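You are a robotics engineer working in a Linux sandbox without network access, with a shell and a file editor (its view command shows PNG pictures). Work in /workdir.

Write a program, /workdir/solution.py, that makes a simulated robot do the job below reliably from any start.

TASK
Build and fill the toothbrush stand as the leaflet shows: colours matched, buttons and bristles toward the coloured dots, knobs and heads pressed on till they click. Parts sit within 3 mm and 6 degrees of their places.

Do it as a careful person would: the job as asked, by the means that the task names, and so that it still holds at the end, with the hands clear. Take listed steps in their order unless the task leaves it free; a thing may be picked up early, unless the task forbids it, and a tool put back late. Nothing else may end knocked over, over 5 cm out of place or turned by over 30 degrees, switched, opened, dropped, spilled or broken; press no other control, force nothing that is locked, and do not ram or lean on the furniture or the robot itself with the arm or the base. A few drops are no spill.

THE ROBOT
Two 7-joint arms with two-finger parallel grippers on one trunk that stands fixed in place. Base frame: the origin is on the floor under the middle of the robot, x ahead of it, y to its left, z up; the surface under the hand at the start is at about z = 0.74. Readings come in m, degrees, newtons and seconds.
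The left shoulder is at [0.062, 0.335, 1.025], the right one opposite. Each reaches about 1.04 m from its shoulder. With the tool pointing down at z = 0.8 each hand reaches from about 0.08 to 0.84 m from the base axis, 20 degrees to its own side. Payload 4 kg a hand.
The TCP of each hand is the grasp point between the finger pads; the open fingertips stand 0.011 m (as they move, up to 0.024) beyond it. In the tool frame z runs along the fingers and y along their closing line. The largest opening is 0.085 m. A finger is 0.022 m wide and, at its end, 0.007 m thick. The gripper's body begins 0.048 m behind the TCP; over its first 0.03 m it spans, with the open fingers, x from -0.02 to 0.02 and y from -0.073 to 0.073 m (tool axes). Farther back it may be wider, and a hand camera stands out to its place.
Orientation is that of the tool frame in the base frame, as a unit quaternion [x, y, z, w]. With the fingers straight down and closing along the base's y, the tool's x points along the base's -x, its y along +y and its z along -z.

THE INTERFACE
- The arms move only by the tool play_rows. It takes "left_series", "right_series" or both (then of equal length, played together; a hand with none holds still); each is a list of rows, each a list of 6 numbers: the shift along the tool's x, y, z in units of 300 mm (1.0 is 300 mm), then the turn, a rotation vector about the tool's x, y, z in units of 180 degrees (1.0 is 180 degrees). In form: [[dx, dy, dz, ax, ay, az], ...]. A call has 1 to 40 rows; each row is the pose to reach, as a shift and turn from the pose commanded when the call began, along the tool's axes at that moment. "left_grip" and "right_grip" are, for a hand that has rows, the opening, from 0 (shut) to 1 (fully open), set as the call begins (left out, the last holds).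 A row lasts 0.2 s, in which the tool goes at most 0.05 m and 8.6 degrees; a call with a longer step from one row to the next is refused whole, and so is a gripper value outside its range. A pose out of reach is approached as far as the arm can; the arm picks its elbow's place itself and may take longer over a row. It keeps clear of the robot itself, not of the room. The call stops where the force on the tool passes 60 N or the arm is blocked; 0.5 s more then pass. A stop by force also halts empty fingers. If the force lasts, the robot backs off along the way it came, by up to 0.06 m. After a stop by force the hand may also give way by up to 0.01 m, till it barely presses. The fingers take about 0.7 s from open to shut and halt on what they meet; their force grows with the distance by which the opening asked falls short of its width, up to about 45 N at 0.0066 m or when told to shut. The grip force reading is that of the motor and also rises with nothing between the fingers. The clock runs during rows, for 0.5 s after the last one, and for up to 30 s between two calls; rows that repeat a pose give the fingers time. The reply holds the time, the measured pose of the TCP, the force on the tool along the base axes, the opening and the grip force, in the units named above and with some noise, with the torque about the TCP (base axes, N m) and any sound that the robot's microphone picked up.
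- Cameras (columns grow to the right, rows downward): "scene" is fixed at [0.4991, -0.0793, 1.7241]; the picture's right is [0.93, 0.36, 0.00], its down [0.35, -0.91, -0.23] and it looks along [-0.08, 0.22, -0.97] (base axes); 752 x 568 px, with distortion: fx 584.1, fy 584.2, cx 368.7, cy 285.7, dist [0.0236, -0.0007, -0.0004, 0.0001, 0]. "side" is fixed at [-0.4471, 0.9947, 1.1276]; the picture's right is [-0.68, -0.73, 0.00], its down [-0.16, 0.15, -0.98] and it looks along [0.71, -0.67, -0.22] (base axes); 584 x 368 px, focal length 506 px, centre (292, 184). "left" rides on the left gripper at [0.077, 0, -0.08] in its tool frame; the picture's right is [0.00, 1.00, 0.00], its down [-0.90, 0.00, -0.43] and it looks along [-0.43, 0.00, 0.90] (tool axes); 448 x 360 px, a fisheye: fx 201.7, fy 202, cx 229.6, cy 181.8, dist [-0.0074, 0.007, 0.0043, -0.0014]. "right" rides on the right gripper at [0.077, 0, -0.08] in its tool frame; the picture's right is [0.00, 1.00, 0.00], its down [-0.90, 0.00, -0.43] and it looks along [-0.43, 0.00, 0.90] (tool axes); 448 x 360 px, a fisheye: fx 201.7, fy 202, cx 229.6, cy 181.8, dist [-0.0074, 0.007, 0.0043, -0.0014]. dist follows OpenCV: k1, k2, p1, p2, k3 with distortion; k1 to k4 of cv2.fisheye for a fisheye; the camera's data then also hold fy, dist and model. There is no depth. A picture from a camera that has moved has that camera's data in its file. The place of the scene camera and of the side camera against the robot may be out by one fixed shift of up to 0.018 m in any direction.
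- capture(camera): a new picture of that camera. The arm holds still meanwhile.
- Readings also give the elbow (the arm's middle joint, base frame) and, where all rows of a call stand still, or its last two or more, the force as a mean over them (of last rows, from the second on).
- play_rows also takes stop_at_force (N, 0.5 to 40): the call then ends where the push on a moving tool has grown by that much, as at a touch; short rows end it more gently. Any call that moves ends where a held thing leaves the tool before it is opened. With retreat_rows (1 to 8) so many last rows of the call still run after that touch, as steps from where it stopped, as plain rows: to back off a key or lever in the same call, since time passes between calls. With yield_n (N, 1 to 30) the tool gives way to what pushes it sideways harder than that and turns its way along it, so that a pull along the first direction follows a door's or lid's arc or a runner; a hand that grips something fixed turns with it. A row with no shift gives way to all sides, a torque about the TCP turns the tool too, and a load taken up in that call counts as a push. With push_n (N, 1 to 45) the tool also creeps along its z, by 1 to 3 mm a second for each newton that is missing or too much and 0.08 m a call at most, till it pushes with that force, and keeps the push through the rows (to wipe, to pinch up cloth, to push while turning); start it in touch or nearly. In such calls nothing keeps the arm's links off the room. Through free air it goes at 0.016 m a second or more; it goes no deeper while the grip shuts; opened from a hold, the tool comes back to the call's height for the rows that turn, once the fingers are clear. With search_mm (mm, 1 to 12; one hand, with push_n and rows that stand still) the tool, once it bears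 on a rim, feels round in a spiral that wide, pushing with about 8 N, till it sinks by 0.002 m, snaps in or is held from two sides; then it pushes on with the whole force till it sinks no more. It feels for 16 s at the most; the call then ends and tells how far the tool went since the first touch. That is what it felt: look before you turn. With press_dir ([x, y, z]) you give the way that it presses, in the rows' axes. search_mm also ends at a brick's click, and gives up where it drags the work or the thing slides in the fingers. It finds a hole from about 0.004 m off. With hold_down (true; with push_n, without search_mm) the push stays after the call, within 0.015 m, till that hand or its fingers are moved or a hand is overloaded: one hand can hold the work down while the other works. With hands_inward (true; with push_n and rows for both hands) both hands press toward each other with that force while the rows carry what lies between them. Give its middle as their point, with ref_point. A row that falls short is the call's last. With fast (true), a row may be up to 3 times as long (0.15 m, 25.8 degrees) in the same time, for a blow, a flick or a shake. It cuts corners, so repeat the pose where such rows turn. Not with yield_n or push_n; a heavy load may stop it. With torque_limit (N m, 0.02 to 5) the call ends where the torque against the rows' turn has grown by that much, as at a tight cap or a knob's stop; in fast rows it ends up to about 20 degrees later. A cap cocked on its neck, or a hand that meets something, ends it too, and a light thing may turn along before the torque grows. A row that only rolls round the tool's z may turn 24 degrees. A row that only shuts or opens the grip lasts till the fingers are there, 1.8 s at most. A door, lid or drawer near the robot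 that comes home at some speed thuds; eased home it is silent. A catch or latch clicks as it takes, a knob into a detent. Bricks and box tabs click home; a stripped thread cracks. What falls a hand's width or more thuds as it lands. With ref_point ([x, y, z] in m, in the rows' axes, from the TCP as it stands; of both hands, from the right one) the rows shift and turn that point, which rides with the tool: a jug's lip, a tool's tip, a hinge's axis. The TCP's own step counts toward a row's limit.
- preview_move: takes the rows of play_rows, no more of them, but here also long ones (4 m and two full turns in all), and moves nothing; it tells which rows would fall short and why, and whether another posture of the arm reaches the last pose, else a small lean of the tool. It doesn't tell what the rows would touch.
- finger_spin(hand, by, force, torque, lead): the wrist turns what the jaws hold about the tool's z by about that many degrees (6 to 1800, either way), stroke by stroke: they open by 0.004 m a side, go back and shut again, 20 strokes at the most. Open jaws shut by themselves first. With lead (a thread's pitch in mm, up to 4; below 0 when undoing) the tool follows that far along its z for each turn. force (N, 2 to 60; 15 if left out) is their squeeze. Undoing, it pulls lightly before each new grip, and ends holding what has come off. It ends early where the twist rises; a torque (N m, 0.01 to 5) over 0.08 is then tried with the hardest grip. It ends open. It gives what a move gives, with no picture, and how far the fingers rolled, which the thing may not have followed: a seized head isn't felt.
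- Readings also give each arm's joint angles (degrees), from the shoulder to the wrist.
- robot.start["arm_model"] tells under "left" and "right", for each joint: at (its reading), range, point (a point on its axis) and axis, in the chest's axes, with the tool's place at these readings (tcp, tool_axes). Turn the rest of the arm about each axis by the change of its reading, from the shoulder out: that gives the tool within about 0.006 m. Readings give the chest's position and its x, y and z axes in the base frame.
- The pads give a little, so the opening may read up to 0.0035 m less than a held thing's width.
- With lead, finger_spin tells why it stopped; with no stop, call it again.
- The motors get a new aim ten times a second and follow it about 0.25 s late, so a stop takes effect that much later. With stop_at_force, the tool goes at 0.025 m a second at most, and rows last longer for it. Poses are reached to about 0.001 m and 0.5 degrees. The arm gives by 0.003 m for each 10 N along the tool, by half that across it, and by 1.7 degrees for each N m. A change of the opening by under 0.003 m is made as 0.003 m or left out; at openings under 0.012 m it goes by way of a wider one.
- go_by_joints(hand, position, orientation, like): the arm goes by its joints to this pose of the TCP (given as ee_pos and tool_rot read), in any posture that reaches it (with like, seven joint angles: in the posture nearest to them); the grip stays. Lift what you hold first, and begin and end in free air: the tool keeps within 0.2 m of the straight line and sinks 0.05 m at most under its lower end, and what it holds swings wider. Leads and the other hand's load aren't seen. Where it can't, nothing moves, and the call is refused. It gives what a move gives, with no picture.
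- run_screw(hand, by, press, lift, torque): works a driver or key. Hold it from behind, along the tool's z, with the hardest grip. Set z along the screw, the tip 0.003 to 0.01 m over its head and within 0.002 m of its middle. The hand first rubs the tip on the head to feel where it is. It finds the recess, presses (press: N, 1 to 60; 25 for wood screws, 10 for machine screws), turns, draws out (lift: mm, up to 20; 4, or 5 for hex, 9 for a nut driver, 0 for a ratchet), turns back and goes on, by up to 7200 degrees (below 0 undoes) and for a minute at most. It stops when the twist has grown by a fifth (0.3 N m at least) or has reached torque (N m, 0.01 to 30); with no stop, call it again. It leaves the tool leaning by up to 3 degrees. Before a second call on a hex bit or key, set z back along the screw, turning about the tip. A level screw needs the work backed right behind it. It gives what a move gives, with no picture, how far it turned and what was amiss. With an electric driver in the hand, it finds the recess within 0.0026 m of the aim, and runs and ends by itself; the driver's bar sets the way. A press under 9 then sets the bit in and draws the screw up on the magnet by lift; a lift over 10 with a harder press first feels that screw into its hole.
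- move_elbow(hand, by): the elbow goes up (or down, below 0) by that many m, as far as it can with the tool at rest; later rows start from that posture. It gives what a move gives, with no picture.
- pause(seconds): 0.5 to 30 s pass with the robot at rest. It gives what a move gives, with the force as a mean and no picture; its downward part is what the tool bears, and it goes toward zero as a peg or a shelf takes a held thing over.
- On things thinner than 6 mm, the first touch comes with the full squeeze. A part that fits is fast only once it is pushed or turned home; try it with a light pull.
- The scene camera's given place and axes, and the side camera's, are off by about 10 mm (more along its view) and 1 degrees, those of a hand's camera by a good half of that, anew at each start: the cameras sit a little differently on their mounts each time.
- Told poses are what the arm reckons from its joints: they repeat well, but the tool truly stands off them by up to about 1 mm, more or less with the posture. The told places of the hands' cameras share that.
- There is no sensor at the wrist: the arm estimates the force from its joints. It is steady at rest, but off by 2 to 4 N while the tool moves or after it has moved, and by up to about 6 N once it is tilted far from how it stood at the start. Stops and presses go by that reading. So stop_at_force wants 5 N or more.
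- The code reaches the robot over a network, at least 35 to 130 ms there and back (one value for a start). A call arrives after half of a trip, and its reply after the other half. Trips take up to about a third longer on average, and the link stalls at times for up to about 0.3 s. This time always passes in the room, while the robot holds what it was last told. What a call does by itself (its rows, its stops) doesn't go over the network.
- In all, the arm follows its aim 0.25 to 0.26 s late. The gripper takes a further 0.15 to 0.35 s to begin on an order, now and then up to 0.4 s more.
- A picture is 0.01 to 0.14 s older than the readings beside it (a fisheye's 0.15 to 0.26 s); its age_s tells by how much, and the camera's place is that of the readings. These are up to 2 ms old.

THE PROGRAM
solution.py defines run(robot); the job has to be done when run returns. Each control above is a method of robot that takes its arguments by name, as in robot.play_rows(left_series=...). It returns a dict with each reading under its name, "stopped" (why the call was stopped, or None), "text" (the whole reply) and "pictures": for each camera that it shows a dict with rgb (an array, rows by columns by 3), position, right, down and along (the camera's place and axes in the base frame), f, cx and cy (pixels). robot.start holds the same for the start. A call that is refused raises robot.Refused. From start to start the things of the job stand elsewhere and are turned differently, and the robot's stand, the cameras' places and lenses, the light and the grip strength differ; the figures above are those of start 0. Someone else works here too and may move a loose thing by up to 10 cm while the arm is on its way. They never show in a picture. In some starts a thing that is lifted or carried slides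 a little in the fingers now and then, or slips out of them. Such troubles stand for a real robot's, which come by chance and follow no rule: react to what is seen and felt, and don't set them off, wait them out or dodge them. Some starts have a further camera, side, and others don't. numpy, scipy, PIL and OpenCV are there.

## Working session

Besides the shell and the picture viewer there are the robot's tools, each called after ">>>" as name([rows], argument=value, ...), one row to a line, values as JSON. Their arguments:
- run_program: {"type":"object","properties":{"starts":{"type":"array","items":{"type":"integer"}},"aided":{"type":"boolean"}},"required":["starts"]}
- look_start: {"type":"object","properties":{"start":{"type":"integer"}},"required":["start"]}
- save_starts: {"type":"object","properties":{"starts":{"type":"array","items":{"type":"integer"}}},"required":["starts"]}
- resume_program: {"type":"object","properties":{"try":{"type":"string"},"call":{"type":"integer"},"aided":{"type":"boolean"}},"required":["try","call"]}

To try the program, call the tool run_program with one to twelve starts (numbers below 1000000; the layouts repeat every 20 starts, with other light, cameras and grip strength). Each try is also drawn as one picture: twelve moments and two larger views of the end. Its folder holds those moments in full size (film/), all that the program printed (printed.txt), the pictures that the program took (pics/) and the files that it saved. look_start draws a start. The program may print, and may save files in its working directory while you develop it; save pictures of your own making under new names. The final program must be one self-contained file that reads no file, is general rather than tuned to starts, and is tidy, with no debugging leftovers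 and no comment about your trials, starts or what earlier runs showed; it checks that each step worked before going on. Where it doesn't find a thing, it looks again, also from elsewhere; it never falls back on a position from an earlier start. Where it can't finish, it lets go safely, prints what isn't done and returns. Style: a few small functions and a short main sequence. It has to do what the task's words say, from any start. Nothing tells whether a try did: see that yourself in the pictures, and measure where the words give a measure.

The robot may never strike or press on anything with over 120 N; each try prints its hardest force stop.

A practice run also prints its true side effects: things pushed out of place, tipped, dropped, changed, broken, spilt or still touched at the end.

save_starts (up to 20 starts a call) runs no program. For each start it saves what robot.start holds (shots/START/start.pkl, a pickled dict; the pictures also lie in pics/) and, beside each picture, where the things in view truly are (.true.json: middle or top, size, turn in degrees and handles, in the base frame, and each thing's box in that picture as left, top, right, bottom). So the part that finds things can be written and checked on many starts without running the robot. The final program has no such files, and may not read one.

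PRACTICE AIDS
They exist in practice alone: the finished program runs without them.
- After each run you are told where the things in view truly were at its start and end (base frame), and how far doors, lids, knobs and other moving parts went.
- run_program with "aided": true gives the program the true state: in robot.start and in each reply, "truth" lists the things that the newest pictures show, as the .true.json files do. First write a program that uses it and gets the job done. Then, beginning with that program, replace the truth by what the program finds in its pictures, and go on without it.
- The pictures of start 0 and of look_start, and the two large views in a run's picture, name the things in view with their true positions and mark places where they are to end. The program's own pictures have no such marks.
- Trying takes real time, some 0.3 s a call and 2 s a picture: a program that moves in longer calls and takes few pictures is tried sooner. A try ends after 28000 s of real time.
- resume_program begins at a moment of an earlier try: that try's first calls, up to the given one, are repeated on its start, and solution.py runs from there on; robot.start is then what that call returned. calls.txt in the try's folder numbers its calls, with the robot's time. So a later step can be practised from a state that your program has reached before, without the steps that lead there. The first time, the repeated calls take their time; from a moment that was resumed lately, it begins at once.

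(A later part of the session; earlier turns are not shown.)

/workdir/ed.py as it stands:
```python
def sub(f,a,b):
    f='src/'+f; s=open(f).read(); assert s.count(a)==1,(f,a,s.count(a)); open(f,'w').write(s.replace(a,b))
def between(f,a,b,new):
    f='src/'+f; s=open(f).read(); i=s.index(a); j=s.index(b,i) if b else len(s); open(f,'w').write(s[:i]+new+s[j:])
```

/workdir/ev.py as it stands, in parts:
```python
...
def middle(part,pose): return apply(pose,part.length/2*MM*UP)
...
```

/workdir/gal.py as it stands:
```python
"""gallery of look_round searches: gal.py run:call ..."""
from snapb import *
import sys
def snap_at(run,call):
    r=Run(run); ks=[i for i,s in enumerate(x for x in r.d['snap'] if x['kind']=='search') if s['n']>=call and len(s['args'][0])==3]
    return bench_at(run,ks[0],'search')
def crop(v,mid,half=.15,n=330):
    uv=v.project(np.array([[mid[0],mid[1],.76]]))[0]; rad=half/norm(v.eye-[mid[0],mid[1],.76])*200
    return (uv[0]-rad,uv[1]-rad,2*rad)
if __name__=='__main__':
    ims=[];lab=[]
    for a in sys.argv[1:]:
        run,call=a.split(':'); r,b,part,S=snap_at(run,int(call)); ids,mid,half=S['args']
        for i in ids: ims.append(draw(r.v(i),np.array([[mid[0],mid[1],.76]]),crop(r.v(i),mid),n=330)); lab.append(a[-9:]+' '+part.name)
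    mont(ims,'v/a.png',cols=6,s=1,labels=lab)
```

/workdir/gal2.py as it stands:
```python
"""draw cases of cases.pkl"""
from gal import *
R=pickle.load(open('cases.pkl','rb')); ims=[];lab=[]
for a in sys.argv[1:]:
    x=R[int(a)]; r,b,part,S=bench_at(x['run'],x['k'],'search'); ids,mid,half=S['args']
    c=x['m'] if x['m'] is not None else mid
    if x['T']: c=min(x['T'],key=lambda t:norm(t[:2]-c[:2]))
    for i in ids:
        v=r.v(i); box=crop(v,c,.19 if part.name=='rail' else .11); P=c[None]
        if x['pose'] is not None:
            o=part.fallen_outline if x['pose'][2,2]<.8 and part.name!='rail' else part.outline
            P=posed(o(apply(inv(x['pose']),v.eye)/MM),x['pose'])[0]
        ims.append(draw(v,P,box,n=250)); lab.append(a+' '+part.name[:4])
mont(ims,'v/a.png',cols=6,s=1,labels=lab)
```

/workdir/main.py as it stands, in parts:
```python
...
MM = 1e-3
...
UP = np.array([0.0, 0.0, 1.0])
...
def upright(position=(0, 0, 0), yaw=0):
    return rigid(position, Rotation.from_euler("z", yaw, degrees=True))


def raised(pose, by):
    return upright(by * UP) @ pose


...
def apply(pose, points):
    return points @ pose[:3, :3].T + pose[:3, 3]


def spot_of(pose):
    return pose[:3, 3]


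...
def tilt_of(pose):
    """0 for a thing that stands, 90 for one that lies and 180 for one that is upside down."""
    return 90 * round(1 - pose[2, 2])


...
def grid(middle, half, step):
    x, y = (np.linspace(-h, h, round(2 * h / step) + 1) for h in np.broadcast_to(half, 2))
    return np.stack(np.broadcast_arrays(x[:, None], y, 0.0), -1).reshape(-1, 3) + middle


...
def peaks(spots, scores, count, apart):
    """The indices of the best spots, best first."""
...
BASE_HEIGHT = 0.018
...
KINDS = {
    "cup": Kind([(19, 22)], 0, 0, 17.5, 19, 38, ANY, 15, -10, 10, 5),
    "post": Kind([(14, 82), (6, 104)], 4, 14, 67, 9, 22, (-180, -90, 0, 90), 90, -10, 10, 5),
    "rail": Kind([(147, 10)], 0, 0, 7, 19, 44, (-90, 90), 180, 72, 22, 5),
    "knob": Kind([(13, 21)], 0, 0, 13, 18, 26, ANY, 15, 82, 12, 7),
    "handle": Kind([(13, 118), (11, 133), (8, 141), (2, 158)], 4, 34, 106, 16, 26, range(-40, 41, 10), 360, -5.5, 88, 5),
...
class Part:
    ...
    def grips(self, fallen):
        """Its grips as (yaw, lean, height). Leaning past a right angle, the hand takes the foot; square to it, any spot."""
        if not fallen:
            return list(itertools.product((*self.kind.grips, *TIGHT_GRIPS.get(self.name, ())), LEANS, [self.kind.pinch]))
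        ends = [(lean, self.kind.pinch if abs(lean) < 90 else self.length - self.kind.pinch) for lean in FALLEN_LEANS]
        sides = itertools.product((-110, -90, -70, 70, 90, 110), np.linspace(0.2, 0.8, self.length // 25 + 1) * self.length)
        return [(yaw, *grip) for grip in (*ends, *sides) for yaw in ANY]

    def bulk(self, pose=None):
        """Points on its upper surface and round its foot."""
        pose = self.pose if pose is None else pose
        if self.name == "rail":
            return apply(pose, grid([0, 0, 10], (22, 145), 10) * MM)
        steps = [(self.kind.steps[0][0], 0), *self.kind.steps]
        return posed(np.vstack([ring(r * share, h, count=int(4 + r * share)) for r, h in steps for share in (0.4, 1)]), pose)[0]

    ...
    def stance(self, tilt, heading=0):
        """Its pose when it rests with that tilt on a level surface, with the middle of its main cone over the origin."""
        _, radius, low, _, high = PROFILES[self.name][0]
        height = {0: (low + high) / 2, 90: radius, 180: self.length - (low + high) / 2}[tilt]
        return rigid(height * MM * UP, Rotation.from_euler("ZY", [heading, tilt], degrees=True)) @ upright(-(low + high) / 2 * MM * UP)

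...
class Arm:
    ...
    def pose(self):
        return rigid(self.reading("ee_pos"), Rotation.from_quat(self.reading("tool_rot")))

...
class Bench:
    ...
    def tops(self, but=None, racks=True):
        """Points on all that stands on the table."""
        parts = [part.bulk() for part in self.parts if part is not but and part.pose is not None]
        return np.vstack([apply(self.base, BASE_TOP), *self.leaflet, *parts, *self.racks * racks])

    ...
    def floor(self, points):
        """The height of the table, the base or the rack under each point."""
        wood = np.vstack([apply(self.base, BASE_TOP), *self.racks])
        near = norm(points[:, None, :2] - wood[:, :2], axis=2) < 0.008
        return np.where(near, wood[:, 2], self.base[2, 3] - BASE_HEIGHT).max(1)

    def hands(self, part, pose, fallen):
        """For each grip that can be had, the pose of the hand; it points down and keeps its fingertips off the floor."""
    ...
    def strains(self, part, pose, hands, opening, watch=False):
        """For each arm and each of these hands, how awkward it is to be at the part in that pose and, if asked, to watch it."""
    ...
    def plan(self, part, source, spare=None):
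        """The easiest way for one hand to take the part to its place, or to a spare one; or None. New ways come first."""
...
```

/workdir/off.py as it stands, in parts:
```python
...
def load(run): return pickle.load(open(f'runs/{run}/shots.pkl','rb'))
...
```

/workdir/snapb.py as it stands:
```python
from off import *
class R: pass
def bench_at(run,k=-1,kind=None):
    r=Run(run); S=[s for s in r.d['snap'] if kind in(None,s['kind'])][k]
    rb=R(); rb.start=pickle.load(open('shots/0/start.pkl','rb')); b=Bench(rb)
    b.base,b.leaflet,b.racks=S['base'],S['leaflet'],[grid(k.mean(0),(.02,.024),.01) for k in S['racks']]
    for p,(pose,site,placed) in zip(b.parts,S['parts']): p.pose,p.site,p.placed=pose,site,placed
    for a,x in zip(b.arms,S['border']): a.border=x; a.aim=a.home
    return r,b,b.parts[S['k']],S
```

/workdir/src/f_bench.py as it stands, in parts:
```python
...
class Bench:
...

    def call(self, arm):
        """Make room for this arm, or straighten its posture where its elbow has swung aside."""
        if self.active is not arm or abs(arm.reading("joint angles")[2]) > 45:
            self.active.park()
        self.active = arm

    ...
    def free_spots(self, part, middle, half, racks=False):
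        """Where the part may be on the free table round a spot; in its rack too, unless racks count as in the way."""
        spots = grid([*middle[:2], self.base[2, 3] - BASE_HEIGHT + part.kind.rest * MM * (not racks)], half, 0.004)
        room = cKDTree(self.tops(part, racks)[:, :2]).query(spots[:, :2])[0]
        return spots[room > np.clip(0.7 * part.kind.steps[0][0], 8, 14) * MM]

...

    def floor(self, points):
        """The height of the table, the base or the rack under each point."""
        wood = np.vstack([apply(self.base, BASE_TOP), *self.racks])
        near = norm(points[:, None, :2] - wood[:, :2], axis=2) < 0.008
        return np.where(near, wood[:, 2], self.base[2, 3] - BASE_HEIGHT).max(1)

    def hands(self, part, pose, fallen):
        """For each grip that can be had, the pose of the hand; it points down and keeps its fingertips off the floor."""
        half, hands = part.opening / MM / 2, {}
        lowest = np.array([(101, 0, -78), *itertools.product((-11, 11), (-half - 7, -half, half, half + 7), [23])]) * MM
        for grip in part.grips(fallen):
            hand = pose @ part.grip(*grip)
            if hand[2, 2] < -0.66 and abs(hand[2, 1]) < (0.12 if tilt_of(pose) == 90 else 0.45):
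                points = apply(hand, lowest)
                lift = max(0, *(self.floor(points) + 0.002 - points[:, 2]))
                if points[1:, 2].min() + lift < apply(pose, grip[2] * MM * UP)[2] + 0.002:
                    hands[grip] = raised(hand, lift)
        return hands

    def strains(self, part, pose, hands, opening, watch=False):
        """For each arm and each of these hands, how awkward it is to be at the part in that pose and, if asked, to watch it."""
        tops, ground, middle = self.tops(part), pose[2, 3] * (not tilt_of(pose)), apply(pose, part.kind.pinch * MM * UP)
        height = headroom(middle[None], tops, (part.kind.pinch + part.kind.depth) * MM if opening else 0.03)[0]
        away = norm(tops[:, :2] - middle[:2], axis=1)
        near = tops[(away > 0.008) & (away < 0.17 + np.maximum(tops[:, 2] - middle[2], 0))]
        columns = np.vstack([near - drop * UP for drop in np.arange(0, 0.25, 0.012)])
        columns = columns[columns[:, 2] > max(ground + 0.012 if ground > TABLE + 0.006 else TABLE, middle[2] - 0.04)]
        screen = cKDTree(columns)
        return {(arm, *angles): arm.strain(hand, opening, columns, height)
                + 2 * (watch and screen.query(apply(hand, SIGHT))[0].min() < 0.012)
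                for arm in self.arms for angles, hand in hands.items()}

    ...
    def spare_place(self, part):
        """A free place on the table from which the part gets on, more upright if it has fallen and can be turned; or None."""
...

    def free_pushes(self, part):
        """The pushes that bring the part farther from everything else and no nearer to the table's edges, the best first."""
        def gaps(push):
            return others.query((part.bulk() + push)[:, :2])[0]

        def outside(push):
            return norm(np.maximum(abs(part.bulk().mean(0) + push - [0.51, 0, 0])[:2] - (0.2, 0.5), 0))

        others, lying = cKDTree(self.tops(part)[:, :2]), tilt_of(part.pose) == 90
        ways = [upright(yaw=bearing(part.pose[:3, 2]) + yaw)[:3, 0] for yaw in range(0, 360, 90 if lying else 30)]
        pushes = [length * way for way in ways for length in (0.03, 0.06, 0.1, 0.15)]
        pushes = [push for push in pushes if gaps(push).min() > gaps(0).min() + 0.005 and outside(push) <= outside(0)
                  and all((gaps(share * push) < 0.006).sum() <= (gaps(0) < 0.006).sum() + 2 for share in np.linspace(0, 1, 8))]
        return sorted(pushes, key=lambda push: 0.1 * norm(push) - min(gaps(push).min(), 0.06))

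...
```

```bash
cd /workdir && cat t62.py evp.py syn.py drops_wrap.py wrap.py; cat dev.py
```

```text
from snapb import *
import sys
R=pickle.load(open('cases.pkl','rb'))
C=main.clearance; rec=[]
def c(hand,opening,points):
    g=C(hand,opening,points)
    if len(points):
        x0,x1,_,y1,z0,z1=hand_boxes(opening).T; x,y,z=apply(inv(hand),points).T[...,None]/MM
        d=norm(np.maximum([np.maximum(x0-x,x-x1),abs(y)-y1,np.maximum(z0-z,z-z1)],0),axis=0); k=np.unravel_index(d.argmin(),d.shape)
        rec.append(((d<1).any(1).sum(),round(g*1e3,1),tuple((points[k[0]]*1e3).round()),k[1],tuple((hand[:3,3]*1e3).round())))
    return g
main.clearance=c
for a in sys.argv[1:]:
    x=R[int(a)]; r,b,part,S=bench_at(x['run'],x['k'],'search'); part.pose=x['pose']; rec.clear()
    H=b.hands(part,part.pose,True); P=b.strains(part,part.pose,H,part.opening,True)
    ok=[(k[0].side[0],*np.round(k[1:]),round(v,1)) for k,v in P.items() if v<np.inf]
    print(a,part,(x['m']*1e3).round(),'head %.0f'%bearing(part.pose[:3,2]),'hands',len(H),'reach',len(rec),'ok',len(ok),ok[:4])
    for q in sorted(set(rec),key=lambda q:(q[0],-q[1]))[:3]: print('     ',*[np.array(e) for e in q])
"""which of the found poses can be planned"""
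from snapb import *
import sys
from multiprocessing import Pool
def one(n):
    x=R[n]; r,b,part,S=bench_at(x['run'],x['k'],'search'); part.pose=x['pose']; t=time.time()
    how='direct' if b.plan(part,part.pose) else None
    if not how:
        p=b.spare_place(part); how=p is not None and 'spare%d'%tilt_of(p)
    if not how: how='WAY' if b.way_out(part) else 'NONE'
    return n,x['name'],(x['m']*1e3).round().astype(int),int(np.degrees(np.arccos(np.clip(x['pose'][2,2],-1,1)))),how,time.time()-t
R=pickle.load(open(os.environ.get('CASES','cases.pkl') if (os:=__import__('os')) else 0,'rb'))
if __name__=='__main__':
    N=[int(a) for a in sys.argv[1:]] or [n for n,x in enumerate(R) if x['pose'] is not None]
    with Pool(2) as p: O=p.map(one,N,1)
    from collections import Counter
    for o in O:
        if o[4] in('WAY','NONE') or sys.argv[1:]: print(*o[:5],'%.0fs'%o[5])
    print(Counter(o[4] for o in O),'t %.1f'%np.mean([o[5] for o in O]))
from t20 import *
import copy,os
def base0():
    if not os.path.exists('syn.pkl'):
        s,b=bench_for('019_start3'); b.survey()
        pickle.dump((b.base,b.leaflet,b.racks,[(p.pose,p.site) for p in b.parts]),open('syn.pkl','wb'))
    return pickle.load(open('syn.pkl','rb'))
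def synth(s):
    B,L,K,P=base0(); r=R(); r.start=pickle.load(open(f'shots/{s}/start.pkl','rb')); b=Bench(r)
    d=np.r_[truebase(s)-truebase(3),0]; b.base=upright(d)@B; b.leaflet=[x+d for x in L]; b.racks=[x+d for x in K]; T=things(s); used=[]
    for p,(pose,site) in zip(b.parts,P):
        p.pose=upright(d)@pose; p.site=site
        if p.kind.rack: continue
        nm={'tube':'toothpaste'}.get(p.name,p.name); tr=[x for x in T if x['name'].endswith(nm) and (p.colour is None or x['name'].startswith(p.colour)) and x not in used]
        x=max(tr,key=lambda x:x['centre'][1]); used.append(x); p.pose=upright([*x['centre'][:2],TABLE],x['yaw']+90 if p.kind.period>15 else 0)
    for a in b.arms: a.aim=a.home
    return b
def show(b,p,pl):
    a=pl.arm.aim_for(p.pose@pl.grip); e=pl.arm.aim_for(b.goal(p)@upright(yaw=pl.turn)@pl.grip)
    return '%s%s %s%.0f>%.0f/%.0f'%(str(p)[0],p.name[:3],pl.arm.side[0],a[3],e[3],a[4])
if __name__=='__main__':
    rng=np.random.default_rng(0); N=int(sys.argv[1])
    for s in map(int,sys.argv[2:]):
        b=synth(s); out=[]
        for p in b.parts:
            home=p.pose; bad=[]
            for k in range(N*(not p.kind.rack)*(p.name in('rail','beaker','timer','tube'))):
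                while 1:
                    a=rng.uniform(0,6.3); p.pose=upright(rng.uniform(.05,.1)*np.array([np.cos(a),np.sin(a),0]))@home
                    if cKDTree(b.tops(p)[:,:2]).query(p.bulk()[:,:2])[0].min()>.012: break
                if not b.plan(p,p.pose): bad.append('(%.0f,%.0f)'%tuple(p.pose[:2,3]*1e3)+('ok' if b.spare_place(p) is not None else ''))
            p.pose=home
            if bad: out.append(f'{p} moved NOPLAN '+''.join(bad))
            try:
                pl=b.plan(p,p.pose)
                if pl is None: out.append(str(b.spare_place(p) is not None)); raise Trouble
                b.active=pl.arm
                if abs(pl.lean)>8: out.append(show(b,p,pl))
                p.pose=b.goal(p)@upright(yaw=pl.turn)
            except Trouble: out.append(f'{p} NOPLAN'); p.pose=b.goal(p)
        print(s,'base',b.base[:2,3]*1e3,', '.join(out),flush=True)
import sys; sys.path.insert(0,'/workdir')
import dev
dev.DROPS[:]=[dict(cup=.15,post=.25,rail=.3,knob=.3,handle=.5,head=.4,beaker=.9,timer=.8,tube=.8)]
run=dev.run
import sys; sys.path.insert(0,'/workdir')
from dev import run
"""Development wrapper: logs calls, fits and pictures of main.py"""
import sys,pickle,time,traceback,numpy as np
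import main as M
np.set_printoptions(suppress=True,precision=1,linewidth=220)
LOG=[];VIEWS=[];EV=[];STATE={'clock':0,'n':0,'truth':None}
def log(*a): LOG.append('%4d %4.0f '%(STATE['n'],STATE['clock'])+' '.join(str(x) for x in a))
def ps(p):
    if p is None: return 'None'
    t=M.Rotation.from_matrix(p[:3,:3]).as_euler('ZYX',degrees=True); return f'{p[:3,3]*1e3}{t}'
def vid(v): return getattr(v,'id',-1)
class Proxy:
    def __init__(s,r): s._r=r; s.start=r.start; s.Refused=r.Refused
    def __getattr__(s,n):
        f=getattr(s._r,n)
        def g(**k):
            try: r=f(**k)
            except s.Refused as e: log('REFUSED',n,e); raise
            STATE['n']+=1; STATE['clock']=r.get('clock',STATE['clock'])
            if n=='capture': STATE['pic']=dict(r['pictures'][k['camera']]); STATE['truth']=r.get('truth')
            else:
                h='left' if 'left_series' in k or k.get('hand')=='left' else 'right' if 'right_series' in k or k.get('hand')=='right' else None
                ex=[x[:110] for x in r['text'].split('\n') if not x.startswith(('left_','right_','chest','clock','head pan')) and 'joints allow' not in x]
                ex=[x.replace('the force on the tool changed by as much as was asked','TOUCH').split('; the comm')[0] for x in ex]
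                if h: log('   ',h[0],n[:4],{a:(round(b,3) if np.isscalar(b) else '') for a,b in k.items() if not a.endswith('series') and a not in('hand','position','orientation','like')} or '',np.array(r[h+'_ee_pos'])*1e3,'F',np.array(r[h+'_wrist_force']),'w%.1f g%.0f'%(r[h+'_width']*1e3,r[h+'_grasp_force']),'q3467',np.array(r[h+'_joint angles'])[[2,3,5,6]].round(),ex or '')
                elif ex: log('    pause',ex)
            return r
        return g
def hook(owner,name,after,before=None):
    if not hasattr(owner,name): return
    f=getattr(owner,name)
    def g(*a,**k):
        if before: before(*a,**k)
        try: r=f(*a,**k)
        except M.Trouble as e:
            if not getattr(e,'seen',0): e.seen=1; log('TROUBLE in',name,e); (name=='approach' and isinstance(e,M.Blocked)) or NOTES.append('%s@%d:%s'%(STATE.get('part'),STATE['n'],str(e)[:22]))
            raise
        if after: after(r,*a,**k)
        return r
    setattr(owner,name,g)
NOTES=[]
def onlook(v,arm): v.id=len(VIEWS); VIEWS.append((arm.side,STATE['pic'],arm.gains,v.hand,arm.reading('width'),STATE['truth'])); log('  view',v.id,arm.side)
def onfit(r,views,outline,guess,spread,pivot=None,**k):
    fr=sys._getframe(2)
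    if 'share' in fr.f_locals and fr.f_locals.get('doubt',0)>.1: return
    nm=str(getattr(outline,'__self__','marks'))+'.'+outline.__name__
    piv=guess if pivot is None else pivot; d=M.inv(piv)@r[0]@M.inv(guess)@piv
    EV.append((nm,[vid(v) for v in views],guess,r[0],r[1],sys._getframe(2).f_code.co_name))
    log('  fit',sys._getframe(2).f_code.co_name,nm,[vid(v) for v in views],'sup %.2f'%r[1],'d',d[:3,3]*1e3,M.Rotation.from_matrix(d[:3,:3]).as_rotvec(degrees=True),'->',r[0][:3,3]*1e3,'%.1f'%M.yaw_of(r[0]))
def onplan(r,b,part,source,goal=None):
    if r is None: return
    else: log('  plan',part,r.arm.side,'grip',r.arm.aim_for(source@r.grip)[3:5].round(),'key',r.yaw,r.lean,'turn %.0f'%r.turn,'tilt',M.tilt_of(source),'>',goal is not None and (M.tilt_of(goal),(goal[:3,3]*1e3).round()))#)
def oninstall(b,part,*a): STATE['part']=str(part); log('=====',part,ps(part.pose))
def onbench(r,b,*a): STATE['bench']=b
hook(M.Arm,'look',onlook); hook(M,'fit_pose',onfit); hook(M.Bench,'plan',onplan); hook(M,'install',None,oninstall); hook(M.Bench,'__init__',onbench)
hook(M,'calibrate',lambda r,*a:r and log('calib',r[0][:3]*1e3,r[0][3:],ps(r[1])))
def oninsert(r,*a):
    k=(STATE['n']-STATE['n0'])//2
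    if STATE['feels']>1: NOTES.append('%s@%d:%dpecks'%(STATE.get('part'),STATE['n'],STATE['feels']))
hook(M,'insert',oninsert,lambda *a:STATE.update(n0=STATE['n'],feels=0))
hook(M.Arm,'feel',lambda r,*a:(STATE.update(feels=STATE.get('feels',0)+1),log('  gap %.1f'%(r*1e3))))
BASES={}
hook(M,'calibrate',lambda r,*a:r and BASES.update({('left','right')[len(BASES)%2]:r[1]}))
def onhand(r,view,part):
    hold=part.hold
    d=r@M.inv(hold); piv=M.upright([0,0,part.kind.depth*1e-3]); d=M.inv(piv)@d@piv; a=M.Rotation.from_matrix(d[:3,:3]).as_rotvec(degrees=True)
    log('  inhand',d[:3,3]*1e3,a); EV.append((str(part)+'.outline',[vid(view)],view.hand@hold,view.hand@r,1,'inhand'))
    if M.norm(d[:3,3])>.003 or M.norm(a[:2])>3: NOTES.append('%s@%d:slid'%(part,STATE['n']))
hook(M,'seen_in_hand',onhand)
for n in ('approach','take','put','click','inspect','move','relocate','seen_in_hand','hover','make_way','set_down'): hook(M,n,None)
hook(M.Bench,'way_out',lambda r,b,part:(log('  wayout',r and (r[0].side,r[0].aim_for(r[1]).round(3)*[1e3,1e3,1e3,1,1,1],r[2]*1e3)),NOTES.append('push' if r else 'nopush')))
hook(M,'set_down',lambda r,b,part,*a:NOTES.append('%s@%d:setdown'%(part,STATE['n'])))
hook(M.Bench,'search',lambda r,b,part,*a:(log('  search',part,ps(r)),NOTES.append('found%s'%(None if r is None else '%s/%d'%((r[:3,3]*1e3).round().astype(int),M.tilt_of(r))))))
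SNAP=[]
def snap(b,part,kind,*a):
    import copy
    SNAP.append(dict(n=STATE['n'],kind=kind,k=b.parts.index(part),args=a,parts=copy.deepcopy([(p.pose,p.site,p.placed) for p in b.parts]),base=b.base,leaflet=b.leaflet,racks=b.racks,border=[x.border for x in b.arms]))
hook(M.Bench,'search',None,lambda b,part,views,*a:snap(b,part,'search',[vid(v) for v in views],*a))
hook(M,'make_way',None,lambda b,part:snap(b,part,'way'))
DROPS=[]
def dropping():
    """practice only: let chosen parts fall on the way, to exercise the recovery"""
    carry=M.carry; rng=np.random.default_rng(int(1e4*abs(STATE['seed'])))
    def c(bench,part,arm,pose):
        first=not getattr(part,'dropped',0); part.dropped=1
        if first and rng.random()<DROPS[0].get(part.name,0):
            go=arm.go
            def cut(*w):
                arm.go=go; k=rng.integers(1,len(w)); go(*w[:k]); arm.grip(arm.reading('width')+.006); arm.grip(0); raise M.Trouble('DROP')
            arm.go=cut
        return carry(bench,part,arm,pose)
    M.carry=c; install=M.install; failed=set()
    def inst(b,part):
        if part.name=='head' and part.colour in failed: return
        try: install(b,part)
        except M.Trouble:
            if part.name in('cup','post','rail'): raise
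            failed.add(part.colour)
    M.install=inst
def run(robot):
    STATE['seed']=robot.start['left_ee_pos'][0]
    if DROPS: dropping()
    t=time.process_time(); M.print=lambda *a:log('PRINT',*a)
    try: M.run(Proxy(robot))
    except Exception: log(traceback.format_exc()); print(traceback.format_exc()[-600:])
    open('log.txt','w').write('\n'.join(LOG)+'\n')
    b=STATE['bench']
    pickle.dump(dict(snap=SNAP,views=VIEWS,ev=EV,mounts={a.side:a.mount for a in b.arms},bases=BASES,parts=[(p.name,p.colour,p.pose,p.placed) for p in b.parts]),open('dev.pkl','wb'))
    print('cpu %.0f clock %.0f placed %d'%(time.process_time()-t,STATE['clock'],sum(p.placed for p in b.parts)),brief())
def tight():
    """practice only: prefer the grips for tight places"""
    for n in M.TIGHT_GRIPS:
        a=M.KINDS[n].grips; M.KINDS[n]=M.KINDS[n]._replace(grips=M.TIGHT_GRIPS[n]); M.TIGHT_GRIPS[n]=tuple(a)
def toppling(names):
    """practice only: lay parts down before they are installed, to exercise the recovery"""
    install,hands=M.install,M.Part.hands; done=set()
    def lay(b,part,tilt,rng):
        spots=M.grid([.44,0,b.base[2,3]-M.BASE_HEIGHT],(.16,.44),.02); tree=M.cKDTree(b.tops(part)[:,:2]); n=0
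        for s in rng.permutation(spots):
            place=M.upright(s)@part.stance(tilt,rng.uniform(0,360))
            if tree.query(part.bulk(place)[:,:2])[0].min()<.03: continue
            n+=1
            if n>25: return log('CANNOT LAY')
            k=len(LOG); ok=b.plan(part,part.pose,place); del LOG[k:]
            if ok: break
        plan=M.approach(b,part,place)
        with M.holding(b,part,plan): M.set_down(b,part,plan.arm,place@M.upright(yaw=plan.turn))
        NOTES[-1:]=['LAID %s %s/%d'%(part,(place[:3,3]*1e3).round().astype(int),tilt)]; log(NOTES[-1])
        b.look_round(part,place[:3,3]); return True
    def inst(b,part):
        rng=np.random.default_rng(STATE['n']+int(1e4*abs(STATE['seed'])))
        if part.name in names and part.name not in done:
            done.add(part.name); STATE['part']=str(part)
            try:
                M.Part.hands=lambda s,p,f:hands(s,p,True)
                try: ok=lay(b,part,90,rng)
                finally: M.Part.hands=hands
                if ok and part.pose is not None and M.tilt_of(part.pose) and rng.random()<.5: lay(b,part,180 if part.name in('cup','knob') else 90,rng)
            except M.Trouble as e: log('LAYING',e); M.let_go(b.active,part)
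            part.tried=[]
        try: install(b,part)
        except M.Trouble:
            if part.name not in('beaker','timer','tube','head','knob'): raise
    M.install=inst
def tipping(names):
    """practice only: tip parts over on a free place before they are installed, to exercise the recovery"""
    install=M.install; done=set()
    def tip(b,part,rng):
        spots=M.grid([.44,0,b.base[2,3]-M.BASE_HEIGHT],(.14,.4),.02); tree=M.cKDTree(b.tops(part)[:,:2]); n=0
        for s in rng.permutation(spots):
            h=rng.uniform(0,360); lying=M.upright(s,h)@M.rigid([0,0,0],M.Rotation.from_euler('y',90,degrees=True))
            if tree.query(part.bulk(lying)[:,:2])[0].min()<.04: continue
            place=M.upright(s+[0,0,.012],h)@M.rigid([0,0,0],M.Rotation.from_euler('y',TIP.get(part.name,25),degrees=True))
            plan=b.plan(part,part.pose)
            for yaw in range(0,360,30):
                p=place@M.upright(yaw=yaw); hand=p@plan.grip
                if hand[2,2]<-.75 and abs(hand[2,1])<.15 and plan.arm.strain(hand,.05,b.tops(part),1.05)<3: break
            else: continue
            break
        else: return log('CANNOT TIP')
        plan2=M.approach(b,part); p=p@plan.grip@M.inv(plan2.grip) if plan2.arm is plan.arm else None
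        if p is None: return log('CANNOT TIP2')
        with M.holding(b,part,plan2):
            arm=plan2.arm; hand=place@M.upright(yaw=yaw)@plan.grip
            arm.travel(M.raised(hand,.03),b.tops(part),M.norm(M.spot_of(part.hold)))
            arm.feel(hand); arm.grip(.07); arm.rise(arm.aim[2]+.04); arm.grip(0); raise M.Trouble('TIPPED %s'%(s*1e3).round())
    def inst(b,part):
        rng=np.random.default_rng(STATE['n']+int(1e4*abs(STATE['seed'])))
        if part.name in names and part.name not in done and (part.name not in('handle','head') or rng.random()<.5):
            done.add(part.name); STATE['part']=str(part); log('===== TIP',part)
            try: tip(b,part,rng)
            except M.Trouble as e: log('TIPPING',e); NOTES.append(str(e)); M.let_go(b.active,part)
            part.tried=[]
        try: install(b,part)
        except M.Trouble:
            if part.name not in('beaker','timer','tube','head','knob'): raise
    M.install=inst
TIP={'beaker':42}

def brief():
    out=[];last=None
    for n in NOTES:
        if '@' in n:
            p,rest=n.split('@',1); k,msg=rest.split(':',1)
            n=(msg if p==last else '| %s@%s:%s'%(p,k,msg)); last=p
        n=' '.join(n.split()).replace('found','').replace('[ ','[')
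        if n not in out[-2:] or n=='setdown': out.append(n)
    return ' '.join(out)[:1000]

def gallery(names,build=('cup',)):
    """practice only: let parts fall on their way and record the pictures of the search, without recovery"""
    install=M.install; left=dict(names)
    def inst(b,part):
        if part.name in build: return install(b,part)
        rng=np.random.default_rng(STATE['n']+int(1e4*abs(STATE['seed'])))
        if left.get(part.name,0)<=0: return
        left[part.name]-=1; STATE['part']=str(part); log('===== DROP',part)
        try:
            plan=M.approach(b,part); arm=plan.arm; go=arm.go
            def cut(*w):
                arm.go=go; k=rng.integers(1,min(len(w),10)); go(*w[:k]); arm.play(w[k:k+4],arm.reading('width')+.008); arm.grip(0); raise M.Trouble('DROP')
            with M.holding(b,part,plan):
                arm.go=cut; M.put(b,part,plan)
        except M.Trouble as e:
            log('PRINT',e); b.active.__dict__.pop('go',None); NOTES[:]=[n for n in NOTES if 'DROP' not in n]
            if M.norm(b.active.reading('joint angles')[2])>45: b.active.park()
    M.install=inst
```

```bash
cd /workdir && cat > t63.py <<'E'
from snapb import *
import sys
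R=pickle.load(open('cases.pkl','rb'))
for a in sys.argv[1:]:
    x=R[int(a)]; r,b,part,S=bench_at(x['run'],x['k'],'search'); pose=part.pose=x['pose']
    print(a,part,np.round(pose,3),'table',b.base[2,3]-BASE_HEIGHT)
    half=part.opening/MM/2
    lowest = np.array([(101, 0, -78), *itertools.product((-11, 11), (-half - 7, -half, half, half + 7), [23])]) * MM
    for grip in part.grips(True):
        hand=pose@part.grip(*grip)
        if hand[2,2]<-.66 and abs(hand[2,1])<.2:
            points=apply(hand,lowest); lift=max(0,*(b.floor(points)+.002-points[:,2]))
            print(grip,hand[2,1].round(2),'lift',round(lift*1e3,1),(points[1:,2].min()+lift).round(4),apply(pose,grip[2]*MM*UP)[2].round(4))
E
python t63.py 18 | head -50; python gal2.py 18 11 47 0 32 45 35 38
```

```text
18 beaker [[ 0.01 -1.   -0.06  0.5 ]
 [ 0.06 -0.05  1.    0.17]
 [-1.   -0.01  0.06  0.76]
 [ 0.    0.    0.    1.  ]] table 0.7413237592065485
(0, -135, 2) -0.01 lift 30.5 0.7762 0.7645
(0, -115, 2) -0.01 lift 30.7 0.7762 0.7645
(0, -95, 2) -0.01 lift 25.5 0.7731 0.7645
(0, -85, 70) -0.01 lift 24.0 0.7764 0.7683
(0, -65, 70) -0.01 lift 26.7 0.7764 0.7683
(0, -45, 70) -0.01 lift 27.2 0.7764 0.7683
(-180, 45, 70) 0.01 lift 27.2 0.7764 0.7683
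(-180, 65, 70) 0.01 lift 26.7 0.7764 0.7683
(-180, 85, 70) 0.01 lift 24.0 0.7764 0.7683
(-180, 95, 2) 0.01 lift 25.5 0.7731 0.7645
(-180, 115, 2) 0.01 lift 30.7 0.7762 0.7645
(-180, 135, 2) 0.01 lift 30.5 0.7762 0.7645
(0, -110, np.float64(14.4)) -0.01 lift 29.7 0.7762 0.7652
(0, -110, np.float64(36.0)) -0.01 lift 28.5 0.7762 0.7664
(0, -110, np.float64(57.6)) -0.01 lift 27.3 0.7762 0.7676
(0, -90, np.float64(14.4)) -0.01 lift 27.2 0.7762 0.7652
(0, -90, np.float64(36.0)) -0.01 lift 26.0 0.7762 0.7664
(0, -90, np.float64(57.6)) -0.01 lift 24.8 0.7762 0.7676
(0, -70, np.float64(14.4)) -0.01 lift 29.1 0.7762 0.7652
(0, -70, np.float64(36.0)) -0.01 lift 27.9 0.7762 0.7664
(0, -70, np.float64(57.6)) -0.01 lift 26.9 0.7764 0.7676
(-180, 70, np.float64(14.4)) 0.01 lift 29.1 0.7762 0.7652
(-180, 70, np.float64(36.0)) 0.01 lift 27.9 0.7762 0.7664
(-180, 70, np.float64(57.6)) 0.01 lift 26.9 0.7764 0.7676
(-180, 90, np.float64(14.4)) 0.01 lift 27.2 0.7762 0.7652
(-180, 90, np.float64(36.0)) 0.01 lift 26.0 0.7762 0.7664
(-180, 90, np.float64(57.6)) 0.01 lift 24.8 0.7762 0.7676
(-180, 110, np.float64(14.4)) 0.01 lift 29.7 0.7762 0.7652
(-180, 110, np.float64(36.0)) 0.01 lift 28.5 0.7762 0.7664
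(-180, 110, np.float64(57.6)) 0.01 lift 27.3 0.7762 0.7676
```

View /workdir/v/a.png

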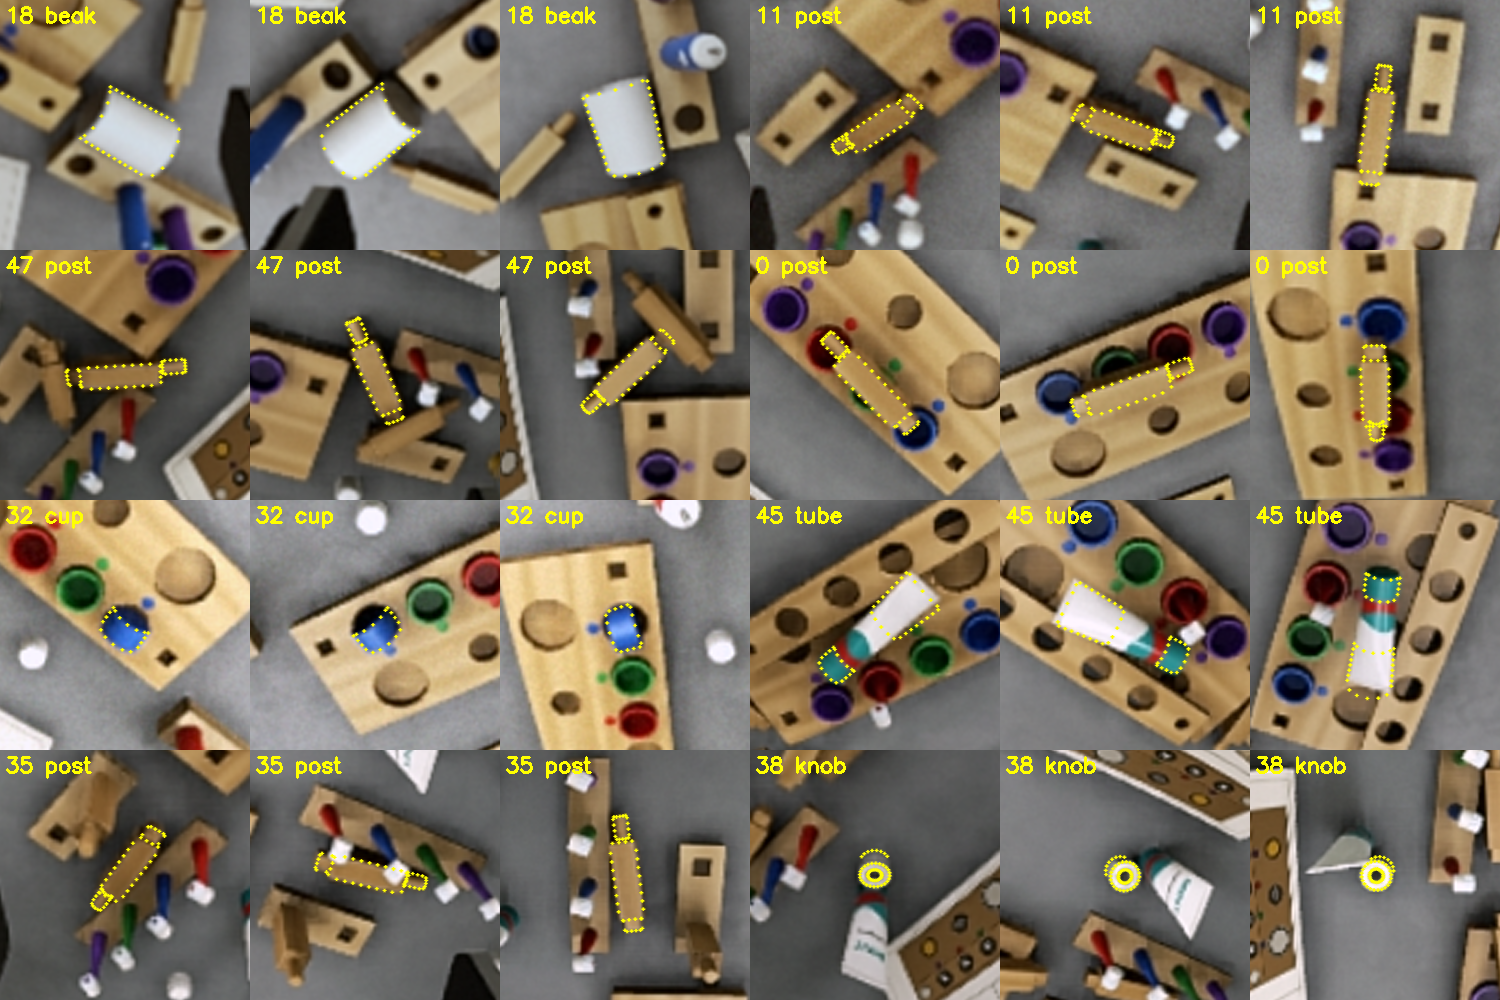

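```bash
cd /workdir && cat > t64.py <<'E'
from snapb import *
import sys
R=pickle.load(open('cases.pkl','rb'))
for a in sys.argv[1:]:
    x=R[int(a)]; r,b,part,S=bench_at(x['run'],x['k'],'search'); pose=part.pose=x['pose']
    H=b.hands(part,part.pose,True); P=b.strains(part,part.pose,H,part.opening,True)
    print(a,part,[(k[0].side[0],*np.round(k[1:]).astype(int).tolist(),round(v,1)) for k,v in P.items() if v<np.inf])
    spots = grid([0.44, 0, b.base[2, 3] - BASE_HEIGHT], (0.12, 0.44), 0.04)
    others, tilt = cKDTree(b.tops(part)[:, :2]), tilt_of(part.pose)
    spots = spots[peaks(spots, others.query(spots[:, :2])[0], 8, 0.1)]
    for tilt, spot in itertools.product(sorted({max(tilt - 90, 0), tilt}), spots):
        heading = 180 + 50 * np.sign(spot[1])
        place = upright(spot) @ part.stance(tilt, heading) if tilt else upright(spot)
        onward = upright(spot) @ part.stance(tilt - 90, heading) if tilt else None
        print('  ',tilt,(spot*1e3).round(),round(others.query(part.bulk(place)[:, :2])[0].min()*1e3),b.plan(part, part.pose, place) is not None,b.plan(part, place, onward) is not None)
E
python t64.py 11 47
```

```text
11 post [('l', 0, -110, 21, np.float64(4.0)), ('l', 0, -110, 36, np.float64(20.1)), ('l', -180, 110, 21, np.float64(4.0)), ('l', -180, 110, 36, np.float64(20.1)), ('r', 0, -110, 21, np.float64(3.9)), ('r', 0, -110, 36, np.float64(19.9)), ('r', -180, 110, 21, np.float64(3.9)), ('r', -180, 110, 36, np.float64(19.9))]
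   0 [320. 440. 741.] 199 False True
   0 [320. 320. 741.] 120 False True
   0 [ 440. -440.  741.] 103 False True
   0 [440. 440. 741.] 83 False True
   0 [440. 320. 741.] 75 False True
   0 [ 320. -440.  741.] 67 False True
   0 [ 560. -440.  741.] 48 False True
   0 [ 400. -320.  741.] 30 False True
   90 [320. 440. 741.] 180 True False
   90 [320. 320. 741.] 106 True False
   90 [ 440. -440.  741.] 75 True False
   90 [440. 440. 741.] 80 True False
   90 [440. 320. 741.] 48 False True
   90 [ 320. -440.  741.] 48 True False
   90 [ 560. -440.  741.] 23 False False
   90 [ 400. -320.  741.] 19 True False
47 post [('r', 0, -135, 37, np.float64(16.0)), ('r', 0, -115, 37, np.float64(13.0)), ('r', -180, 115, 37, np.float64(13.0)), ('r', -180, 135, 37, np.float64(10.9)), ('r', 0, -110, 21, np.float64(6.9)), ('r', -180, 110, 21, np.float64(6.9))]
   0 [320. 440. 741.] 254 False True
   0 [400. 360. 741.] 166 False True
   0 [480. 440. 741.] 119 False True
   0 [ 320. -440.  741.] 118 False True
   0 [320. 280. 741.] 98 False True
   0 [480. 240. 741.] 86 False True
   0 [ 320. -320.  741.] 64 False True
   0 [ 440. -320.  741.] 32 False True
   90 [320. 440. 741.] 229 False False
   90 [400. 360. 741.] 137 False False
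   90 [480. 440. 741.] 123 False True
   90 [ 320. -440.  741.] 105 True False
   90 [320. 280. 741.] 85 False True
   90 [480. 240. 741.] 58 False False
   90 [ 320. -320.  741.] 56 True False
   90 [ 440. -320.  741.] 5 False True
```

```bash
cd /workdir && grep -n -A16 "def hands" src_ctx9_start/d_parts.py; grep -n -A6 "def ground" src_ctx9_start/d_parts.py; grep -n -A16 "def plan" src_ctx9_start/f_bench.py; cat ed.py snapb.py
```

```text
139:    def hands(self, pose, fallen):
140-        """By yaw and lean, the poses of a hand that holds it there with its jaws level and its fingertips off the ground."""
141-        yaws, leans = (ANY, FALLEN_LEANS) if fallen else ((*self.kind.grips, *TIGHT_GRIPS.get(self.name, ())), LEANS)
142-        hands = {(yaw, lean): pose @ self.grip(yaw, lean) for yaw in yaws for lean in leans}
143-        return {angles: raised(hand, max(0, self.ground(pose) + 0.002 - apply(hand, FINGERTIPS)[:, 2].min()))
144-                for angles, hand in hands.items() if hand[2, 2] < -0.66 and abs(hand[2, 1]) < 0.12}
145-
146-    def fallen_probes(self, tilt):
147-        probes = []
148-        for colour, r0, h0, r1, h1 in PROFILES[self.name]:
149-            colour = colour or self.colour
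150-            if tilt == 180:
151-                return disc_probes(colour, 0.7 * r0, r0 + 6, 0) + disc_probes(colour, 9, 0, 0) * (self.name == "knob")
152-            for radius, height in np.linspace((r0, h0 + 3), (r1, h1 - 3), 2 + (h1 - h0) // 30):
153-                probes += rod_probes(colour, max(radius - 3, radius / 2), radius + 4, height)
154-            probes += [(colour, (0, 0, h0 + 4), (0, 0, h0 - 4 - r0 / 2)), (colour, (0, 0, h1 - 4), (0, 0, h1 + 4 + r1 / 2))]
155-        return probes
135:    def ground(self, pose):
136-        """The height of what it rests on."""
137-        return pose[2, 3] - (self.stance(tilt_of(pose))[2, 3] if tilt_of(pose) else 0)
138-
139-    def hands(self, pose, fallen):
140-        """By yaw and lean, the poses of a hand that holds it there with its jaws level and its fingertips off the ground."""
141-        yaws, leans = (ANY, FALLEN_LEANS) if fallen else ((*self.kind.grips, *TIGHT_GRIPS.get(self.name, ())), LEANS)
178:    def plan(self, part, source, spare=None):
179-        """The easiest way for one hand to take the part to its place, or to a spare one; or None. New ways come first."""
180-        fallen, goal = tilt_of(source) > 0, self.goal(part) if spare is None else spare
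181-        if fallen and spare is None:
182-            return None
183-        hands, ends = part.hands(source, fallen), part.hands(goal, fallen)
184-        picks, puts = self.strains(part, source, hands, part.opening, True), self.strains(part, goal, ends, part.opening)
185-        plans = [(cost + puts[arm, end, lean] + (not fallen) * ((lean / 22) ** 2 + 6 * (yaw not in part.kind.grips))
186-                  + abs(wrap(end - yaw)) / 900 + 0.2 * (arm is not self.active)
187-                  + sum(1 / (1 + abs(wrap(yaw - old.yaw)) / 40 + abs(lean - old.lean) / 12) for old in part.tried if old.arm is arm),
188-                  Plan(arm, yaw, lean, inv(source) @ hands[yaw, lean], end - yaw))
189-                 for (arm, yaw, lean), cost in picks.items() for end, same in ends
190-                 if same == lean and (fallen or (end - yaw) % part.kind.period == 0) and cost + puts[arm, end, lean] < np.inf]
191-        return min(plans, key=lambda plan: plan[0], default=(0, None))[1]
192-
193-    def spare_place(self, part):
194-        """A free place on the table from which the part gets on, more upright if it has fallen and can be turned; or None."""
def sub(f,a,b):
    f='src/'+f; s=open(f).read(); assert s.count(a)==1,(f,a,s.count(a)); open(f,'w').write(s.replace(a,b))
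def between(f,a,b,new):
    f='src/'+f; s=open(f).read(); i=s.index(a); j=s.index(b,i) if b else len(s); open(f,'w').write(s[:i]+new+s[j:])
from off import *
class R: pass
def bench_at(run,k=-1,kind=None):
    r=Run(run); S=[s for s in r.d['snap'] if kind in(None,s['kind'])][k]
    rb=R(); rb.start=pickle.load(open('shots/0/start.pkl','rb')); b=Bench(rb)
    b.base,b.leaflet,b.racks=S['base'],S['leaflet'],[grid(k.mean(0),(.02,.024),.01) for k in S['racks']]
    for p,(pose,site,placed) in zip(b.parts,S['parts']): p.pose,p.site,p.placed=pose,site,placed
    for a,x in zip(b.arms,S['border']): a.border=x; a.aim=a.home
    return r,b,b.parts[S['k']],S
```

```bash
cd /workdir && python - <<'E'
from ed import *
between('f_bench.py','    def floor(self','    def strains(','''    def hands(self, part, pose, fallen):
        """For each grip that can be had, the pose of the hand; it points down and keeps its fingertips off what is under them."""
        half, tops, hands = part.opening / MM / 2 + 4, self.tops(part), {}
        lowest = np.array([(101, 0, -78), *itertools.product((-11, 0, 11), (-half, half), [23])]) * MM
        for grip in part.grips(fallen):
            hand = pose @ part.grip(*grip)
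            if hand[2, 2] < -0.66 and abs(hand[2, 1]) < (0.12 if tilt_of(pose) == 90 else 0.45):
                points = apply(hand, lowest)
                under = norm(points[:, None, :2] - tops[:, :2], axis=2) < 0.009
                lift = max(0, *(np.where(under, tops[:, 2], self.table()).max(1) + 0.002 - points[:, 2]))
                if lift < 0.003 or tilt_of(pose) and points[1:, 2].min() + lift < apply(pose, grip[2] * MM * UP)[2] + 0.002:
                    hands[grip] = raised(hand, lift)
        return hands

''')
sub('f_bench.py','''    def call(self, arm):''','''    def table(self):
        return self.base[2, 3] - BASE_HEIGHT

    def call(self, arm):''')
sub('f_bench.py','grid([*middle[:2], self.base[2, 3] - BASE_HEIGHT + part','grid([*middle[:2], self.table() + part')
between('f_bench.py','    def spare_place(','    def free_pushes(','''    def spare_place(self, part):
        """A free place on the table from which the part gets on, more upright if it has fallen and can be turned; or None."""
        spots = grid([0.44, 0, self.table()], (0.12, 0.44), 0.04)
        others, tilt = cKDTree(self.tops(part)[:, :2]), tilt_of(part.pose)
        spots = spots[peaks(spots, others.query(spots[:, :2])[0], 8, 0.1)]
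        stances = [(0, 0)] * (tilt < 180) + [(90, heading) for heading in (230, 50, 270, 90, 180, 0)] * (tilt > 0) + [(180, 0)] * (tilt > 90)
        for (tilt, heading), spot in itertools.product(stances, spots):
            place = upright(spot) @ part.stance(tilt, heading * np.sign(spot[1]))
            onward = upright(spot) @ part.stance(tilt - 90) if tilt else None
            if (others.query(part.bulk(place)[:, :2])[0].min() > 0.035 and norm(spot - spot_of(part.pose)) > 0.03
                    and self.plan(part, place, onward) and self.plan(part, part.pose, place)):
                return place
        return None

''')
E
python -c "
from off import *
for n in KINDS: print(n,np.abs(Part(n).stance(0)-np.eye(4)).max())"
OMP_NUM_THREADS=1 python evp.py
```

```text
cup 0.0
post 0.0
rail 0.0
knob 0.0
handle 0.0
head 0.0
beaker 0.0
timer 0.0
tube 0.0
2 rail [456  25 766] 0 WAY 0s
3 handle [ 677 -101  753] 89 WAY 10s
18 beaker [495 211 766] 86 WAY 13s
25 handle [688 -78 753] 89 WAY 13s
32 cup [452 128 765] 92 WAY 13s
35 post [ 520 -263  749] 89 NONE 9s
36 post [ 521 -262  750] 89 NONE 9s
38 knob [ 619 -191  750] 176 NONE 10s
56 tube [ 656 -182  750] 96 NONE 11s
Counter({'spare90': 26, 'spare0': 18, 'direct': 17, 'WAY': 5, 'NONE': 4}) t 3.0
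```

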